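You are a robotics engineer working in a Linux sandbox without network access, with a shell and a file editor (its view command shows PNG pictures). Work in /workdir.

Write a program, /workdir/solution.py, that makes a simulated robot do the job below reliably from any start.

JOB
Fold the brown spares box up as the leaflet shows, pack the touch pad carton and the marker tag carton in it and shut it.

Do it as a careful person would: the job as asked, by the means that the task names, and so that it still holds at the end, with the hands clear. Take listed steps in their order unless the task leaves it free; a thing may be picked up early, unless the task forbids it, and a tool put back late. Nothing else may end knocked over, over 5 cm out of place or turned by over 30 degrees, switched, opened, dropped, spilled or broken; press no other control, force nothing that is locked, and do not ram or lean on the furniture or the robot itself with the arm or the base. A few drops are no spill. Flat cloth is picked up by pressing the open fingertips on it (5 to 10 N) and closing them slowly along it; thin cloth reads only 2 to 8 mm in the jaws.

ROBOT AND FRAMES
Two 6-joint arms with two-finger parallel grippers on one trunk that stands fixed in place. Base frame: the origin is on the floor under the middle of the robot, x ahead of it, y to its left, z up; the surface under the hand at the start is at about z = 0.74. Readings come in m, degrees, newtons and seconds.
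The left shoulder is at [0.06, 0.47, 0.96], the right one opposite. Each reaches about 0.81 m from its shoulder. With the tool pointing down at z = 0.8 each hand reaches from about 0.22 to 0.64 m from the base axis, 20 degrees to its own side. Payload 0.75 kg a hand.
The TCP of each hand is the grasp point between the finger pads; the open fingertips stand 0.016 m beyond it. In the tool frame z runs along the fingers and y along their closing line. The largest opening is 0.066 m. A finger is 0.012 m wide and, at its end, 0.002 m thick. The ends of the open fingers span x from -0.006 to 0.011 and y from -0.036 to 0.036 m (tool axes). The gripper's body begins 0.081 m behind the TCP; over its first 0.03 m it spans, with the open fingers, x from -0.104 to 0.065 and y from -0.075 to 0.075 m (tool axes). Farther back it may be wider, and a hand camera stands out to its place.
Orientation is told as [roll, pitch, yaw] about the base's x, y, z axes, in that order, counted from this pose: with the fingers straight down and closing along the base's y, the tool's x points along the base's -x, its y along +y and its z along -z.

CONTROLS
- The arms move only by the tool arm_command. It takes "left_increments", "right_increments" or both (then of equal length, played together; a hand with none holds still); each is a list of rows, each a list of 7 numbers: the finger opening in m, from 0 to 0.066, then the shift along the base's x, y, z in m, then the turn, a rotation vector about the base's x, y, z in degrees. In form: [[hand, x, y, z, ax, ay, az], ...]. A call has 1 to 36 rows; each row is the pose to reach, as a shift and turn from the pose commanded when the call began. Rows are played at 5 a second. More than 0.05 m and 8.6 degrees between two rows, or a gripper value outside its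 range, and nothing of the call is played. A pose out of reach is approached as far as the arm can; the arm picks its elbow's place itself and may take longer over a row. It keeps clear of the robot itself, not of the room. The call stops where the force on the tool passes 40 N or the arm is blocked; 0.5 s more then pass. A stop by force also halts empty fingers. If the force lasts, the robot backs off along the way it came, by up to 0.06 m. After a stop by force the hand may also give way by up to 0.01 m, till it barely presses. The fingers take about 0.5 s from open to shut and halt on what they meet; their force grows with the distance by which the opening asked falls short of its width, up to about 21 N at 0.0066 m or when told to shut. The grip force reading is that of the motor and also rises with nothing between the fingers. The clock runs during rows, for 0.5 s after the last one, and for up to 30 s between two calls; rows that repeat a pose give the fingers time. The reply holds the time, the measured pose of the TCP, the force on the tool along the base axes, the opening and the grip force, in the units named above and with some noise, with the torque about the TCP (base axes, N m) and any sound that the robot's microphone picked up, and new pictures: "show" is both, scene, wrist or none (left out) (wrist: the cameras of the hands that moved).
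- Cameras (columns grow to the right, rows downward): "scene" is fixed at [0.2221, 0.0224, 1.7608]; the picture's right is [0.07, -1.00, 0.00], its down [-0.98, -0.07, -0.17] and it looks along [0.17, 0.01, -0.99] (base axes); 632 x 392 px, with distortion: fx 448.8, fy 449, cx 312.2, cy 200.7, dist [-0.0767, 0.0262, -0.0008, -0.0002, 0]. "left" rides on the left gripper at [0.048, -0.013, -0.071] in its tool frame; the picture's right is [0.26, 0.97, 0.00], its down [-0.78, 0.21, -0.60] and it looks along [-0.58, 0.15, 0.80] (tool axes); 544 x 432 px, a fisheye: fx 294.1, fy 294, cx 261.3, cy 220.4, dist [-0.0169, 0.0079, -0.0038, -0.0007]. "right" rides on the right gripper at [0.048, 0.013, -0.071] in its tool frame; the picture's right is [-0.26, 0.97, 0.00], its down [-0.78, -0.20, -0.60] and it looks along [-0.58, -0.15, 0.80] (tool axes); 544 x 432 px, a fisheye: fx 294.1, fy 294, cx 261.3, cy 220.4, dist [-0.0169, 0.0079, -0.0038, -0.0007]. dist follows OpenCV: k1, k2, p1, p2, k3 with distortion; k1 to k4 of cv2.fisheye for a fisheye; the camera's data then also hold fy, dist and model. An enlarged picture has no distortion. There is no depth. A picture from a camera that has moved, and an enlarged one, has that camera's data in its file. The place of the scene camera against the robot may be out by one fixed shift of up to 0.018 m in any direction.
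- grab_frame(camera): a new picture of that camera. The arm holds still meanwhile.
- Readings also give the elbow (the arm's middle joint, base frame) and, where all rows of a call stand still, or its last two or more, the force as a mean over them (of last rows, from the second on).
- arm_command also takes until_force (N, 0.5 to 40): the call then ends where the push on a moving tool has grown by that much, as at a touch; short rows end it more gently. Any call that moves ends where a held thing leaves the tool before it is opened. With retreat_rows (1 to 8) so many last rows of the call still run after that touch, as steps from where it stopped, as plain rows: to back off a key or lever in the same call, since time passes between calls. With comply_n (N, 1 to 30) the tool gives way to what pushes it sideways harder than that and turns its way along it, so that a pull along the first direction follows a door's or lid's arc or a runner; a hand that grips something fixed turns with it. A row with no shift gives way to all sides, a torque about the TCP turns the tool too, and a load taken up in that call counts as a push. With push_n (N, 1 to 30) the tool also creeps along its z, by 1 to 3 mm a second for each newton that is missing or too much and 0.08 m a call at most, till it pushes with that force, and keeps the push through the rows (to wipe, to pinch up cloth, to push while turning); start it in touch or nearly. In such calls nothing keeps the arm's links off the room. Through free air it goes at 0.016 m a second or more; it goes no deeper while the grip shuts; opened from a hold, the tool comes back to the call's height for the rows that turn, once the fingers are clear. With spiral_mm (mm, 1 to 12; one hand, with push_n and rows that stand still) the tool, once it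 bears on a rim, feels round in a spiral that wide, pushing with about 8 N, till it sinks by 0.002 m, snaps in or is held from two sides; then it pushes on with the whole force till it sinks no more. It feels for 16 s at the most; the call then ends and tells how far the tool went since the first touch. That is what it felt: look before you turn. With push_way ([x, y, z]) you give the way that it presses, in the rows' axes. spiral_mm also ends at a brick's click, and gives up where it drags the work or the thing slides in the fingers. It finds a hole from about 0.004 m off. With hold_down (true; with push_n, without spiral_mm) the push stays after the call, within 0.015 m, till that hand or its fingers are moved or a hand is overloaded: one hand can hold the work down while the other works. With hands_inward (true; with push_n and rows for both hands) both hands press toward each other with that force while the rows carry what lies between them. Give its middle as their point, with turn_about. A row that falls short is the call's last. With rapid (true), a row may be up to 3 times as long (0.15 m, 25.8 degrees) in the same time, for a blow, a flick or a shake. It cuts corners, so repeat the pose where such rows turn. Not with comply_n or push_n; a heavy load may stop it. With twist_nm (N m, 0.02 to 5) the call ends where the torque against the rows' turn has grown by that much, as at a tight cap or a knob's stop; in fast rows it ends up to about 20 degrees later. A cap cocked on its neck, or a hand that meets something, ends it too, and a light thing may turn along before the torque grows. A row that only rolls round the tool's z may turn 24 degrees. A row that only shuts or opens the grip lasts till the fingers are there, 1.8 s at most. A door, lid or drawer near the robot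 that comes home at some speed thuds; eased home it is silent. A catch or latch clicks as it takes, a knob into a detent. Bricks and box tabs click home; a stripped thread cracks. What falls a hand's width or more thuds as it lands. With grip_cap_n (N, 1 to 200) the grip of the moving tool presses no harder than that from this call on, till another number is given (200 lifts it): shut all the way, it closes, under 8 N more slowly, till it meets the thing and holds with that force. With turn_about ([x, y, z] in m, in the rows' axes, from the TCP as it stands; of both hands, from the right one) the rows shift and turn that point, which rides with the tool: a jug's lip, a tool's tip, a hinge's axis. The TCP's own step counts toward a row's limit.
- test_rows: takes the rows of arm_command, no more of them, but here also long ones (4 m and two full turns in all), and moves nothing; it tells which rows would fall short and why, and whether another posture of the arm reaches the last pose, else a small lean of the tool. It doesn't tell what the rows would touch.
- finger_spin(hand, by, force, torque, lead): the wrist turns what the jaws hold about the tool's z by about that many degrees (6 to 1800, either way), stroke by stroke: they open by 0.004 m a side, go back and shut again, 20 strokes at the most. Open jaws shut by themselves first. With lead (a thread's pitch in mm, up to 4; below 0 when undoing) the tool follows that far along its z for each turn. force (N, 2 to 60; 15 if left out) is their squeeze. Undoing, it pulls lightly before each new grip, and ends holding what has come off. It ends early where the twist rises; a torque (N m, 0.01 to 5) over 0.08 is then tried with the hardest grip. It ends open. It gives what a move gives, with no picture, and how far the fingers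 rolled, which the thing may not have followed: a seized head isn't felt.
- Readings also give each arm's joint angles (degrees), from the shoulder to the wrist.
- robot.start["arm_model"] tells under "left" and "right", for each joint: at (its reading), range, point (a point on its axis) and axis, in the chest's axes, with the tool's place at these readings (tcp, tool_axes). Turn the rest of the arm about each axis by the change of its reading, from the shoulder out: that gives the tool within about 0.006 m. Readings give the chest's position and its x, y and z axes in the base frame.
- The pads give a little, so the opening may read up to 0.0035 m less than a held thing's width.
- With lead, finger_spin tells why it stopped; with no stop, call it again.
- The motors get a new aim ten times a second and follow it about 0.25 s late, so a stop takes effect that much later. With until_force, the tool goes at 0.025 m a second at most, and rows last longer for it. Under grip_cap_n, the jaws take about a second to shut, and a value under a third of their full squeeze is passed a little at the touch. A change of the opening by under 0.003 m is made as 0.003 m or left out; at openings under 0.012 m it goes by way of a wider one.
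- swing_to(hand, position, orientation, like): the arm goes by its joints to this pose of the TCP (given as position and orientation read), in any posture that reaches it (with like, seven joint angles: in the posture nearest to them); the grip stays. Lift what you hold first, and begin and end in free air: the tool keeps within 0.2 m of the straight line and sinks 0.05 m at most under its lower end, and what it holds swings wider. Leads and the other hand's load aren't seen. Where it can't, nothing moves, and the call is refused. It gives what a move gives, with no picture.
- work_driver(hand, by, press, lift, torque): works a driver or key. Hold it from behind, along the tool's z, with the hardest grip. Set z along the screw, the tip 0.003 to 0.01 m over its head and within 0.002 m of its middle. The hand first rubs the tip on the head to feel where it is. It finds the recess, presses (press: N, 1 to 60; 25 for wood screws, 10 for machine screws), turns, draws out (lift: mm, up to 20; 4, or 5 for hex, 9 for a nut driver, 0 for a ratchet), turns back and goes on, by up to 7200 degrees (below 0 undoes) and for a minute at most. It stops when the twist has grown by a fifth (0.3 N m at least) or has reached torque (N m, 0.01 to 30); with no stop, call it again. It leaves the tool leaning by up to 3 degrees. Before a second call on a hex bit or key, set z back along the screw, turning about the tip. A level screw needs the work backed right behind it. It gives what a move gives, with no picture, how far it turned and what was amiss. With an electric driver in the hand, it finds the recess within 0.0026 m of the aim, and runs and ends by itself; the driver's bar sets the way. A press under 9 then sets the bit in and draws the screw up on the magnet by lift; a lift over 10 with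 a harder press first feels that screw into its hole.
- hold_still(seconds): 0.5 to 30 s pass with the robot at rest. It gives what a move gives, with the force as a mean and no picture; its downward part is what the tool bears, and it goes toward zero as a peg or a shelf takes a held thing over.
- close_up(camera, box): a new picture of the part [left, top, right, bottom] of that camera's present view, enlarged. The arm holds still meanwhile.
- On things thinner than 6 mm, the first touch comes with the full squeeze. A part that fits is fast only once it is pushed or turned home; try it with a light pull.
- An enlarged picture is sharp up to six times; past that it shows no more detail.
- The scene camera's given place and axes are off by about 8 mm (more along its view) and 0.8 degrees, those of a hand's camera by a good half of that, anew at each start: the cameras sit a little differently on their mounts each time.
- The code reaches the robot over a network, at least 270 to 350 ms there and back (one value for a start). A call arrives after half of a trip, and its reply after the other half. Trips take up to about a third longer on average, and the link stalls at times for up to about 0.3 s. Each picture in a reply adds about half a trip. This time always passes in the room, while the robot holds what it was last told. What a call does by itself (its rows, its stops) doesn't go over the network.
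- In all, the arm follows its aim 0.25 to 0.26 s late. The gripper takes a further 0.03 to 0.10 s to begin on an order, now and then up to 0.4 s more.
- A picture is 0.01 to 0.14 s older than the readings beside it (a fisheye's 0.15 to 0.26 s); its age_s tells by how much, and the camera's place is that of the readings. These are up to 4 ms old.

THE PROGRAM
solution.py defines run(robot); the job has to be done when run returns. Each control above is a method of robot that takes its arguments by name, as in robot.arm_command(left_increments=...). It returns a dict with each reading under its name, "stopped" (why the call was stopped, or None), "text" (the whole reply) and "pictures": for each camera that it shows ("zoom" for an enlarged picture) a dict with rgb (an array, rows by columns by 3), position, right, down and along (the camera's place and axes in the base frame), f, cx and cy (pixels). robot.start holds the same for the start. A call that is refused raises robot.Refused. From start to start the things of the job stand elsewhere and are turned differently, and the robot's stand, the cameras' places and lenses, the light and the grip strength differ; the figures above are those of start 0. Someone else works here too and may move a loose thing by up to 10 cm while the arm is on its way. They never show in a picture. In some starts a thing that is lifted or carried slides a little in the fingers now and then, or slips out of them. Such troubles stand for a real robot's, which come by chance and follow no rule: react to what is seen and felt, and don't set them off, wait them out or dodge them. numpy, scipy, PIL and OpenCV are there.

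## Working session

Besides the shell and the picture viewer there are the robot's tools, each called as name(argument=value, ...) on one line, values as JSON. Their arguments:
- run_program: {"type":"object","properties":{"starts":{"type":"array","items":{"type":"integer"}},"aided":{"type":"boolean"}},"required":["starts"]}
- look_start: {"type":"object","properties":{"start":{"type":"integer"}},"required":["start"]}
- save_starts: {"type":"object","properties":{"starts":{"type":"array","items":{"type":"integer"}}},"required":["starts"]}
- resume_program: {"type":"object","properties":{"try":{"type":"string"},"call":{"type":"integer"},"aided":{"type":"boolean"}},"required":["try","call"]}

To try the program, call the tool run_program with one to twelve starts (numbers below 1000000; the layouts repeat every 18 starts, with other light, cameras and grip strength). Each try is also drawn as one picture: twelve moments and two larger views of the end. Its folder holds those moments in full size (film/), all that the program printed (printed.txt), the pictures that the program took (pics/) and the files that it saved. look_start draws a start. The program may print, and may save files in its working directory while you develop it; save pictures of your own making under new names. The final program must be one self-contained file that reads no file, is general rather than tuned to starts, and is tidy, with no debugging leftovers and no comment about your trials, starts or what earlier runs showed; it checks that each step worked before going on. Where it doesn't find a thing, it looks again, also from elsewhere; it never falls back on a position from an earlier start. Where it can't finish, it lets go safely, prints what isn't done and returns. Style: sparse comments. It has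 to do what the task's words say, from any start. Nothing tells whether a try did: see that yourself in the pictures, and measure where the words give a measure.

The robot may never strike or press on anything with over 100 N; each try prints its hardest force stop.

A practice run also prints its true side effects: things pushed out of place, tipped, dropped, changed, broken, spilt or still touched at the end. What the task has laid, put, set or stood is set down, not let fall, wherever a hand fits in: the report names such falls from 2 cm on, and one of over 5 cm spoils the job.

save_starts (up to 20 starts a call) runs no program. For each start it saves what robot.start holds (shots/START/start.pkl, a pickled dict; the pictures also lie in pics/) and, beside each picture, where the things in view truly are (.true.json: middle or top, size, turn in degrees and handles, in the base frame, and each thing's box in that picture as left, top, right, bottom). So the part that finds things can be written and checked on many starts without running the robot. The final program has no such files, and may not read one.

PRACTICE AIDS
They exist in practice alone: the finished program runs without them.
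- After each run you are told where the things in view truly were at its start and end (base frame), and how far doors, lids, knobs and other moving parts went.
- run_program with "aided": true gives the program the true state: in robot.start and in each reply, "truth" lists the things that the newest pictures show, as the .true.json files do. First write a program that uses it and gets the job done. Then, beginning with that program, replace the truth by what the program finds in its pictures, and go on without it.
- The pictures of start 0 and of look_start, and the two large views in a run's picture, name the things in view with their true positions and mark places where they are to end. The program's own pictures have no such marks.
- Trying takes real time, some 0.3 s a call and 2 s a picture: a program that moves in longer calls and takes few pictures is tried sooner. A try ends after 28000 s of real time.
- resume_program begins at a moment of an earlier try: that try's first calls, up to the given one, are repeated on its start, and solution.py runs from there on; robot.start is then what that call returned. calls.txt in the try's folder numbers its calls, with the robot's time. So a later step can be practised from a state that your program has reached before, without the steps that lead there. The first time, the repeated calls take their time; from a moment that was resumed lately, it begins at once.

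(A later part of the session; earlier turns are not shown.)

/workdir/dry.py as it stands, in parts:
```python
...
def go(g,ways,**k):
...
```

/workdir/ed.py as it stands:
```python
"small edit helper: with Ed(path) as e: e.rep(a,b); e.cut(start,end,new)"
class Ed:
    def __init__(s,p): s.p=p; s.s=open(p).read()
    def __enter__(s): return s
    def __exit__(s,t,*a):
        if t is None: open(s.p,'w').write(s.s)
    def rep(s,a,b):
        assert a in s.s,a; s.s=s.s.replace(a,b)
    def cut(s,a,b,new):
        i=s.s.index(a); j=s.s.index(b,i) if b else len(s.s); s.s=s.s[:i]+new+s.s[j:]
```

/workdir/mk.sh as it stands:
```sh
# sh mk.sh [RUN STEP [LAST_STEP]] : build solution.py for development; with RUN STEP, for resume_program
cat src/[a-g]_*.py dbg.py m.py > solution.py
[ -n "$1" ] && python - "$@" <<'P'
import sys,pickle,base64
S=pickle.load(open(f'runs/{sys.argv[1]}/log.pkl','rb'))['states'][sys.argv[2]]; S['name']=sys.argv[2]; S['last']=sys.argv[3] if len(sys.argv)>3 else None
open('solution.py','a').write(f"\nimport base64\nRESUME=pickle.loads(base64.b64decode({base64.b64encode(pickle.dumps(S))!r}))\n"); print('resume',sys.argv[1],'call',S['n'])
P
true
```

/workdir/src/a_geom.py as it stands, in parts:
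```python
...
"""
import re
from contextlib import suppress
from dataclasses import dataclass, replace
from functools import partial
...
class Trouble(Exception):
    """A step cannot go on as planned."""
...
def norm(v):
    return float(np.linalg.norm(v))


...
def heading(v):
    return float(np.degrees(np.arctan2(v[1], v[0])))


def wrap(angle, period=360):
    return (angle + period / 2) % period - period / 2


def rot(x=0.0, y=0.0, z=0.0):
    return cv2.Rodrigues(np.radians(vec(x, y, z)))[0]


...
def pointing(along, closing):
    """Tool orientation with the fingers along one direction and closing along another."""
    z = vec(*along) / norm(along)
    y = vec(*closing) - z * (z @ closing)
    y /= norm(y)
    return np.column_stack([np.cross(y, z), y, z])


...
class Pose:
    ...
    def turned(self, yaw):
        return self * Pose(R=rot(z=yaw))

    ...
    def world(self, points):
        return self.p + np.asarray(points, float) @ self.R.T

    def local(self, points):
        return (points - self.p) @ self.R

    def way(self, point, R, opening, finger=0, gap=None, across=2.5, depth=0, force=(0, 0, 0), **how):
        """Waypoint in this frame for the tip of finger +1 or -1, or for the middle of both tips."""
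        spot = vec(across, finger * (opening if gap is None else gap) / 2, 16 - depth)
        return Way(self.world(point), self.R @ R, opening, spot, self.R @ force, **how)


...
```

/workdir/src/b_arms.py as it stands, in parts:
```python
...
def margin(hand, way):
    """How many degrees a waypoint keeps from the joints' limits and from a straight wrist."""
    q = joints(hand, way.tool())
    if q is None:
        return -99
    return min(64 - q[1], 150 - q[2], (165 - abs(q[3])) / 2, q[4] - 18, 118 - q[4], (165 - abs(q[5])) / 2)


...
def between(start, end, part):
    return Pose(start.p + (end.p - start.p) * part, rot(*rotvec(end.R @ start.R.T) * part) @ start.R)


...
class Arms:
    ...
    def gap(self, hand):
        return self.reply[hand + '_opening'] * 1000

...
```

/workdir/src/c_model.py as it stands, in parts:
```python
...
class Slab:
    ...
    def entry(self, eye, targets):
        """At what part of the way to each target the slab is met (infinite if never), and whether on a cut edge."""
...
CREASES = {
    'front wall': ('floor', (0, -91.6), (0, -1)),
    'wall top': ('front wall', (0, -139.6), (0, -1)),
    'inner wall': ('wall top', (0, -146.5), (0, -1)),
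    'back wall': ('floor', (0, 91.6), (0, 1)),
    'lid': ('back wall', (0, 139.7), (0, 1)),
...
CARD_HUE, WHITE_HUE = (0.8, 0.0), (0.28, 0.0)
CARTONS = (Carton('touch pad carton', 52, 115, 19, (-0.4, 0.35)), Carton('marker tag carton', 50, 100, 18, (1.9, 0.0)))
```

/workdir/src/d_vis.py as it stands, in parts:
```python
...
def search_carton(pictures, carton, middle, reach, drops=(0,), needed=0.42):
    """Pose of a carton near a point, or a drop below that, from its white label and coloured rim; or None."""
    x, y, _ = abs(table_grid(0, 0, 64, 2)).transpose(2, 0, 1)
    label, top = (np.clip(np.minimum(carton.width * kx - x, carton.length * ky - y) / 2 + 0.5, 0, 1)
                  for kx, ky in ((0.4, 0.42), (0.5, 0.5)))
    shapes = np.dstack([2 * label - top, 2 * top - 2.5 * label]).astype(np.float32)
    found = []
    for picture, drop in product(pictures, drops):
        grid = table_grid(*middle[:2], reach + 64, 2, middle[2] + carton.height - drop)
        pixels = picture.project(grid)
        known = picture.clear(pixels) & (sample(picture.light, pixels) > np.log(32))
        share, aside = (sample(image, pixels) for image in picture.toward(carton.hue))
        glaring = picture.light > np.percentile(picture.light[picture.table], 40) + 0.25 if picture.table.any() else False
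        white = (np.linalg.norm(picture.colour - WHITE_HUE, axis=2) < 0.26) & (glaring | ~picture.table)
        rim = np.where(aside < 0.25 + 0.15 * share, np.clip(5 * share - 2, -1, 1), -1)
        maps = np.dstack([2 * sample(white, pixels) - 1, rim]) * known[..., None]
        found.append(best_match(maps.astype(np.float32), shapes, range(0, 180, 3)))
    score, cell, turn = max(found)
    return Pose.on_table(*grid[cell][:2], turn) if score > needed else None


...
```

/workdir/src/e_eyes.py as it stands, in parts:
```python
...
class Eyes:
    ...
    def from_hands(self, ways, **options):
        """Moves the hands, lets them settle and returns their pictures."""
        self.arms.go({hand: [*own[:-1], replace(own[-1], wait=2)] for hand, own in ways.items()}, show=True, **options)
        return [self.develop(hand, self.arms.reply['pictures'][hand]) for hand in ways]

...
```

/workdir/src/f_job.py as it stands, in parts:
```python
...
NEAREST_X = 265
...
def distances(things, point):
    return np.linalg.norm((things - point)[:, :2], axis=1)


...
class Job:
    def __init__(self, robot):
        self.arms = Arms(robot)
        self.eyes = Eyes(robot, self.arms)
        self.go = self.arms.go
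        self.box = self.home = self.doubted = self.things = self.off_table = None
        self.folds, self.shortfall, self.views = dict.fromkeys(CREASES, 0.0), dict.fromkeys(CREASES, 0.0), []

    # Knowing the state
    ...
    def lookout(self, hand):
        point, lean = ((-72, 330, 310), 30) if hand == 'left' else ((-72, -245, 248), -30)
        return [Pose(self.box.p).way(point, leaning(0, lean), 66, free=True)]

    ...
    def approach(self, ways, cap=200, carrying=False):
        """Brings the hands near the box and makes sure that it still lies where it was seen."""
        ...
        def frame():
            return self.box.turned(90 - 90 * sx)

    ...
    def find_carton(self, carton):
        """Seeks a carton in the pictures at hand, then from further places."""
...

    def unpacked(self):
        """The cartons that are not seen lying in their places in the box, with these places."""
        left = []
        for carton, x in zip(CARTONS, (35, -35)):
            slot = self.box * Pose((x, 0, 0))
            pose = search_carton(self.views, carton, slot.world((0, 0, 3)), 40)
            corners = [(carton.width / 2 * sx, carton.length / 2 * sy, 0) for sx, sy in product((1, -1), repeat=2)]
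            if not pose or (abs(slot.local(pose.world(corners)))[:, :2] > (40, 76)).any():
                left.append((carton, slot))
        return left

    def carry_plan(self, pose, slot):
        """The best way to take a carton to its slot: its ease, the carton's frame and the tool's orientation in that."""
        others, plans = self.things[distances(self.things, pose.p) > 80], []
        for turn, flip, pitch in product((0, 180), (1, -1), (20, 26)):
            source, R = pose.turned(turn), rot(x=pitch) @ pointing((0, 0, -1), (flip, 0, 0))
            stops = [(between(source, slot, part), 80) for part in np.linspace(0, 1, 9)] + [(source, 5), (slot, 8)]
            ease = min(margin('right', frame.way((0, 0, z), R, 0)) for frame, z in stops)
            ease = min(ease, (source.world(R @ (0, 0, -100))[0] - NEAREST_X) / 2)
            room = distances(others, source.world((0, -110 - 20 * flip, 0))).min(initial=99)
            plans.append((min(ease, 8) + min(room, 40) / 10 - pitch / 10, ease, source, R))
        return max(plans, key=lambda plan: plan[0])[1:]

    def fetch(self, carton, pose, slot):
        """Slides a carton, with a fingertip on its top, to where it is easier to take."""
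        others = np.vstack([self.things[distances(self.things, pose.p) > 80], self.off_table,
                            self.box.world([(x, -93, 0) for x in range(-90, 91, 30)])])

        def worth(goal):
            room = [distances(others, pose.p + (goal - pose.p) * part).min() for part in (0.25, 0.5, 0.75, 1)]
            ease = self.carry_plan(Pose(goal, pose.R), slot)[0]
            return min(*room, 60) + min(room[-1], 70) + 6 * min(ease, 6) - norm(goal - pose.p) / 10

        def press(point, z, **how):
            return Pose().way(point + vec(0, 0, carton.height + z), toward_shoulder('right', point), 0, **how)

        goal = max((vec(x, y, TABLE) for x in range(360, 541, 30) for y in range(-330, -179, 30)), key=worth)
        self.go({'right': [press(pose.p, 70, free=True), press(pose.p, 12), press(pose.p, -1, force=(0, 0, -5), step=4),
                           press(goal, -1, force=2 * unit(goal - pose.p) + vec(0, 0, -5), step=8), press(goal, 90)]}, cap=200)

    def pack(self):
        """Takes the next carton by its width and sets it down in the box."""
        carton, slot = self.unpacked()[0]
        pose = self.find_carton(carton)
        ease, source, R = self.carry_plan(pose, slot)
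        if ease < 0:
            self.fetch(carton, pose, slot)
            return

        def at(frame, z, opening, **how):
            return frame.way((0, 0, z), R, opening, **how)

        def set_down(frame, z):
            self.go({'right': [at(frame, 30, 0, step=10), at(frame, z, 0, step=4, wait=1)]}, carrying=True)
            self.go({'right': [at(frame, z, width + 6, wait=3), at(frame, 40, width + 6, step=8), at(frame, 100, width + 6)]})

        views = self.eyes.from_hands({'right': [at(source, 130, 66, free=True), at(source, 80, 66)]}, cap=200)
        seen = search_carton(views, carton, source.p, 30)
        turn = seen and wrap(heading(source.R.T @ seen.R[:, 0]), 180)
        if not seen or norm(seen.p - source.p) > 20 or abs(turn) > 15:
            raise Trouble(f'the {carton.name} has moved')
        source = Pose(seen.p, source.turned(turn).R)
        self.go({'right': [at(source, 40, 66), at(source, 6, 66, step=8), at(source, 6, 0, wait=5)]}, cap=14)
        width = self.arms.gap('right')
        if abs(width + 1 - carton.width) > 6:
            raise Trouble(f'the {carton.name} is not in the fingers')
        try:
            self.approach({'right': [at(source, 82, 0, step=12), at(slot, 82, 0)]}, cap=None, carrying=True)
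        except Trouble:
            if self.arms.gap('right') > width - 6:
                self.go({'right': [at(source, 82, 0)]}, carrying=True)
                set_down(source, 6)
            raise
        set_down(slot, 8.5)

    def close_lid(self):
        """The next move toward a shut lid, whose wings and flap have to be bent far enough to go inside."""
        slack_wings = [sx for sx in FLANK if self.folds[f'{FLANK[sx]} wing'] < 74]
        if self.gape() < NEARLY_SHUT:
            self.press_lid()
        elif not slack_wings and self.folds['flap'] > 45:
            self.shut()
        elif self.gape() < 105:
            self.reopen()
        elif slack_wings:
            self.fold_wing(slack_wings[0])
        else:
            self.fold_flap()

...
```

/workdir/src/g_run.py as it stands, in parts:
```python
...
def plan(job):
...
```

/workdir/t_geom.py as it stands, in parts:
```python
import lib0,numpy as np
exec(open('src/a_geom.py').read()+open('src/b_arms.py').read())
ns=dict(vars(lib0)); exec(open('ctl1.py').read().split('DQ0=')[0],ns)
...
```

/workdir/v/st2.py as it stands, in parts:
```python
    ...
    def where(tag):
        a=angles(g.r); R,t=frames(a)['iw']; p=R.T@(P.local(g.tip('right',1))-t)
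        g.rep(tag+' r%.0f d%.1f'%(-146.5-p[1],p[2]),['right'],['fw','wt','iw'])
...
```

View /workdir/v/a.png

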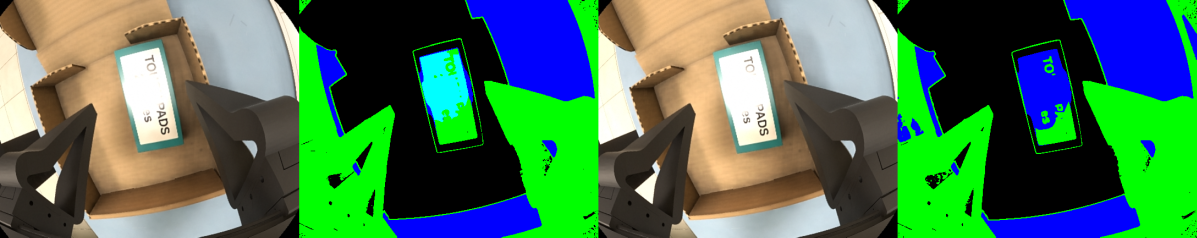

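```bash
cd /workdir && python - <<'E'
from ed import Ed
with Ed('src/d_vis.py') as e:
    e.cut("        glaring = picture.light >","        rim = np.where(","""        glare = np.percentile(np.r_[picture.light[picture.table], 6], 40) + 0.25
        white = (np.linalg.norm(picture.colour - WHITE_HUE, axis=2) < 0.26) & (~picture.table | (picture.light > min(glare, 5.5)))
""")
with Ed('src/f_job.py') as e:
    e.rep("""        self.folds, self.shortfall, self.views = dict.fromkeys(CREASES, 0.0), dict.fromkeys(CREASES, 0.0), []
""","""        self.folds, self.shortfall = dict.fromkeys(CREASES, 0.0), dict.fromkeys(CREASES, 0.0)
        self.views, self.grasps = [], Counter()
""")
    e.cut("    def unpacked(self):","    def fetch(self",'''    def unpacked(self):
        """The cartons that are not seen lying in their places in the box, with these places; the most urgent first."""
        left = []
        for carton, x in zip(CARTONS, (35, -35)):
            slot = self.box * Pose((x, 0, 0))
            pose = search_carton(self.views, carton, self.box.world((0, 0, 3)), 90)
            corners = [(carton.width / 2 * sx, carton.length / 2 * sy, 0) for sx, sy in product((1, -1), repeat=2)]
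            if not pose or (abs(slot.local(pose.world(corners)))[:, :2] > (40, 76)).any():
                left.append((not pose, self.grasps[carton.name] // 3, carton, slot))
        return [entry[2:] for entry in sorted(left, key=lambda entry: entry[:2])]

    def carry_plan(self, pose, slot):
        """The best way to take a carton to its slot: its ease, the carton's frame and the tool's pose in that."""
        others, plans = self.things[distances(self.things, pose.p) > 80], []
        for turn, flip, pitch, shift in product((0, 180), (1, -1), (20, 26), (0, -20)):
            source, grip = pose.turned(turn), Pose((0, shift, 0), rot(x=pitch) @ pointing((0, 0, -1), (flip, 0, 0)))
            stops = [(between(source, slot, part), 80) for part in np.linspace(0, 1, 9)] + [(source, 5), (slot, 8)]
            ease = min(margin('right', frame.way(grip.p + (0, 0, z), grip.R, 0)) for frame, z in stops)
            ease = min(ease, ((source * grip).world((0, 0, -100))[0] - NEAREST_X) / 2)
            room = distances(others, source.world((0, shift - 110 - 20 * flip, 0))).min(initial=99)
            plans.append((min(ease, 8) + min(room, 40) / 10 - pitch / 10 + shift / 3, ease, source, grip))
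        return max(plans, key=lambda plan: plan[0])[1:]

''')
    e.cut("    def pack(self):","    def close_lid(self):",'''    def pack(self):
        """Takes the next carton by its width and sets it down in the box."""
        def at(frame, z, opening, **how):
            return frame.way(grip.p + (0, 0, z), grip.R, opening, **how)

        def slip(views, frame, z):
            """By how much the carton lies along its length from where the fingers are meant to have it."""
            held = search_carton(views[:1], carton, frame.world((0, 0, z)), 64, (0, 6, 12), 0.25)
            return frame.local(held.p)[1] if held else 0

        def set_down(frame, z):
            self.go({'right': [at(frame, 30, 0, step=10), at(frame, z, 0, step=4, wait=1)]}, carrying=True)
            self.go({'right': [at(frame, z, width + 6, wait=3), at(frame, 40, width + 6, step=8), at(frame, 100, width + 6)]})

        carton, slot = self.unpacked()[0]
        self.grasps[carton.name] += 1
        pose = self.find_carton(carton)
        ease, source, grip = self.carry_plan(pose, slot)
        if ease < 0 and abs(self.box.local(pose.p)).max() > 130:
            self.fetch(carton, pose, slot)
            return
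        views = self.eyes.from_hands({'right': [at(source, 130, 66, free=True), at(source, 80, 66)]}, cap=200)
        seen = search_carton(views, carton, source.p, 30)
        turn = seen and wrap(heading(source.R.T @ seen.R[:, 0]), 180)
        if not seen or norm(seen.p - source.p) > 20 or abs(turn) > 15:
            raise Trouble(f'the {carton.name} has moved')
        source = Pose(seen.p, source.turned(turn).R)
        views = self.eyes.from_hands({'right': [at(source, 40, 66), at(source, 5, 66, step=8), at(source, 5, 0, wait=3), at(source, 5, 0)]}, cap=14)
        width = self.arms.gap('right')
        if abs(width + 1 - carton.width) > 6 or abs(slip(views, source, 0)) > 14:
            raise Trouble(f'the {carton.name} is not squarely in the fingers')
        try:
            views = self.approach({'right': [at(source, 82, 0, step=12), at(slot, 82, 0)], 'left': self.lookout('left')}, None, True)
            offset = slip(views, slot, 77)
            if abs(offset) > 25 or self.arms.gap('right') < width - 6:
                raise Trouble(f'the {carton.name} has slipped')
        except Trouble:
            if self.arms.gap('right') > width - 6:
                self.go({'right': [at(source, 82, 0)]}, carrying=True)
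                set_down(source, 5)
            raise
        set_down(slot * Pose((0, -offset, 0)), 7.5)

''')
with Ed('src/a_geom.py') as e:
    e.rep("import re\n","import re\nfrom collections import Counter\n")
E
cat dry.py
```

```text
"kinematic dry run with clearance checks: python dry.py layout..."
import sys,pickle,json,io,contextlib,traceback,itertools
import lib0
cn=dict(vars(lib0)); exec(open('box0.py').read(),cn); exec(open('coll.py').read(),cn)
ns={}; exec(compile(open('solution.py').read(),'solution.py','exec'),ns); globals().update({k:v for k,v in ns.items() if not k.startswith('__')}); ns['DRY']=True; ns['RESUME']=None
Hull,_box,hdist=cn['Hull'],cn['_box'],cn['hdist']; I=(np.eye(3),np.zeros(3))
TRUE=json.load(open('true_pose.json'))
def obstacles(st):
    T={x['name']:x for x in json.load(open(f'shots/{st}/pics/000_scene.true.json'))['things']}; O={}
    for k in('touch pad carton','marker tag carton'):
        s=vec(*T[k]['size'])*500; O[k[:6]]=(Hull(_box((-s[0],s[0]),(-s[1],s[1]),(-s[2],s[2]))),(rot(z=T[k]['yaw']),vec(*T[k]['centre'])*1e3))
    b={9:(.5,-.42),14:(.72,-.1)}.get(st) or T['tennis ball']['centre']; u=np.random.default_rng(0).normal(size=(60,3)); O['ball']=(Hull(unit(u)*35,20),(np.eye(3),vec(b[0]*1e3,b[1]*1e3,777)))
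    L=[(665,165,740),(425,517,740),(779,246,1002),(541,598,1002),(900,330,740)] if st==14 else [(640,-150,740),(640,350,740),(782,-150,1002),(782,350,1002),(950,0,740)]
    O['leaflet']=(Hull(np.array(L,float),20),I); return O
class Mock:
    class Refused(Exception): pass
    def __init__(s,st):
        s.start=pickle.load(open(f'shots/{st}/start.pkl','rb')); s.start['truth']=json.load(open(f'shots/{st}/pics/000_scene.true.json'))['things']; s.r=dict(s.start,stopped=None,text='heard: click, click'); s.c={}; s.r['pictures']['zoom']=s.r['pictures']['scene']
    def put(s,h,P,o=None):
        s.r=dict(s.r); s.r[h+'_position']=list(P.p/1e3); s.r[h+'_orientation']=list(Rotation.from_matrix(P.R@DOWN).as_euler('xyz',degrees=True)); s.c[h]=P
        if o is not None: s.r[h+'_opening']=o if o>0 or s.r[h+"_opening"]<0.05 else 0.062 if s.r[h+"_opening"]>0.06 else 0.052
    def arm_command(s,**k):
        for h in HANDS:
            rows=k.get(h+'_increments')
            if not rows: continue
            assert len(rows)<=36; P=last=s.c[h]
            for r in rows:
                N=Pose(P.p+vec(*r[1:4])*1e3,rot(*r[4:])@P.R); assert norm(N.p-last.p)<=50 and norm(rotvec(N.R@last.R.T))<=8.6 and 0<=r[0]<=0.066; last=N; s.put(h,N,r[0])
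        return s.r
    def swing_to(s,hand,position,orientation,like=None): s.put(hand,Pose(vec(*position)*1e3,Rotation.from_euler('xyz',orientation,degrees=True).as_matrix()@DOWN)); return s.r
    def grab_frame(s,**k): return s.r
    close_up=hold_still=grab_frame
import os; ONLY=os.environ.get('FROM')
go0=Arms.go; SEEN={}; CUR={}
OLD={'near side':'Ls','far side':'Rs','near front ear':'LF','far front ear':'RF','near back ear':'LB','far back ear':'RB','front wall':'fw','wall top':'wt','inner wall':'iw','back wall':'bw','lid':'lid','near wing':'Lw','far wing':'Rw','flap':'fl'}
def go(g,ways,**k):
    path=g.path(ways); cur=dict(g.goal); bad={}; last={}
    for i,row in enumerate(path):
        cur.update(row)
        for h,w in row.items():
            q=joints(h,w.tool())
            if q is None: bad[h[0],'REACH']=0; continue
            if q[1]>65 or q[4]<14 or abs(q[5])>170 or abs(q[3])>170 or q[4]>121 or (h in last and abs(q-last[h]).max()>20): bad[h[0],'JOINT']=str(q.round())
            last[h]=q
        if i%3 and i<len(path)-1: continue
        G={h:cn['gripper'](h,w.tool().p/1e3,w.R,max(w.opening,2*abs(w.spot[1]))/1e3) for h,w in cur.items()}; job=CUR.get('job')
        D=cn['clearance'](G,(job.box.p/1e3,job.box.R,{OLD[k]:v for k,v in job.folds.items()}) if job and job.box and any(w.free for own in ways.values() for w in own) and not any(w.free is False for own in ways.values() for w in own[:1]) and i<free_rows(g,ways) else None)
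        for h,gr in G.items():
            for kk,(a,T) in gr.items():
                for n,(b,U) in OBS.items(): D[h[0]+':'+kk,n]=hdist(a,T,b,U)
        for kk,d in D.items():
            if d<(-3 if kk[0][2:4] in('f+','f-') and kk[1]=='table' else 8): bad[kk]=min(round(d),bad.get(kk,99))
    if bad:
        f=[x for x in traceback.extract_stack() if x.filename=='solution.py' and x.name not in('go','from_hands','approach')][-1]; t='  %s:%d '%(f.name,f.lineno)+' '.join('%s-%s:%s'%(*k,v) for k,v in bad.items())
        if t not in SEEN: SEEN[t]=1; print(st,t,file=sys.stderr)
    go0(g,ways,**k)
def free_rows(g,ways):
    n=max(max([i+1 for i,w in enumerate(own) if w.free],default=0) for own in ways.values()); return len(g.path({h:own[:n] for h,own in ways.items()}))
Arms.go=go
tool0=Arms.tool; Arms.tool=lambda s,h: s.goal[h].tool() if getattr(s,'unsure',1)==False else tool0(s,h)
init0=Job.__init__
def init(s,r): init0(s,r); CUR['job']=s
Job.__init__=init
def adjust(s,blank,pictures): s.contours=[]; t=TRUE[st]; return Pose.on_table(t[0]*1e3,t[1]*1e3,t[2])
Eyes.adjust=adjust

fetch0=Job.fetch
def fetch(j,c,pose,slot):
    fetch0(j,c,pose,slot); g=j.arms.goal['right'].point; print(st,'fetch',c.name,pose.p.round(),g.round(),file=sys.stderr); CP[c.name]=Pose.on_table(*g[:2],heading(pose.R[:,0])); OBS.pop(c.name[:6],0)
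Job.fetch=fetch
pack0=Job.pack
def pack(j):
    c,slot=j.unpacked()[0]; OBS.pop(c.name[:6],0); p=CP[c.name]; pack0(j)
    if p is CP[c.name]: CP[c.name]=slot
Job.pack=pack
ns['search_carton']=lambda pics,c,mid,reach: CP[c.name] if norm(CP[c.name].p-mid)<reach*1.4 else None
ns['measure_box']=lambda v,box,folds,w:(HOOK(box,folds,w) or (box,folds,1)); ns['fit_box']=lambda v,box,folds,r:(box,folds,1)
clutter0=ns['clutter']; ns['clutter']=lambda p:(np.vstack([Pose(U[1],U[0]).world(np.array([(x,y,0) for x in (-25,0,25) for y in (-55,0,55)])*(1,1 if n!='ball' else .5,1)) for n,(b,U) in OBS.items() if n!='leaflet']),clutter0(p)[1])
gap0=Arms.gap; Arms.gap=lambda s,h: 50 if 'pack' in ns['TAG'][0] and s.goal[h].opening==0 else gap0(s,h)
def HOOK(box,folds,w): return None
if os.environ.get('HOOK'): exec(open(os.environ['HOOK']).read())
for st in map(int,sys.argv[1:]):
    OBS=obstacles(st); m=Mock(st); T={x['name']:x for x in m.start.pop('truth')}; CP={c.name:Pose.on_table(T[c.name]['centre'][0]*1e3,T[c.name]['centre'][1]*1e3,T[c.name]['yaw']) for c in CARTONS}
    for k in ('SUMMARY','COUNT'): ns[k].clear()
    with contextlib.redirect_stdout(io.StringIO()) as o: ns['run'](m)
    print(st,*[l for l in o.getvalue().split('\n') if l[:2]!='==' and 'heard' not in l])
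```

```bash
cd /workdir && sed -i "s/ns\['search_carton'\]=lambda pics,c,mid,reach: CP\[c.name\] if norm(CP\[c.name\].p-mid)<reach\*1.4 else None/ns['search_carton']=lambda pics,c,mid,reach,*a: None if a else CP[c.name] if norm(CP[c.name].p-mid)<reach*1.4 else None/" dry.py && sh mk.sh && time python dry.py 0 2 14 17 2>&1 | cut -c1-220 | tail -40
```

```text
2   roll_front:1184 r:rail-touch :8
2   roll_front:1185 r:rail-touch :8
14   raise_side:1096 r-JOINT:[58. 40. 97.  6. 14. 53.]
14   raise_side:1097 r-JOINT:[58. 40. 97.  6. 14. 53.]
14   raise_side:1109 r-JOINT:[58. 40. 97.  6. 14. 53.]
14 fetch marker tag carton [589. -59. 740.] [ 540. -180.  848.]
17 fetch marker tag carton [ 233. -246.  740.] [ 450. -240.  848.]
0 The box is folded, packed and shut. tries 12211111111122 
2 The box is folded, packed and shut. tries 12211111111122 
14 The box is folded, packed and shut. tries 12211111111132 
17 The box is folded, packed and shut. tries 12211111111132 
real	2m2.447s
user	1m52.560s
sys	0m0.548s
```

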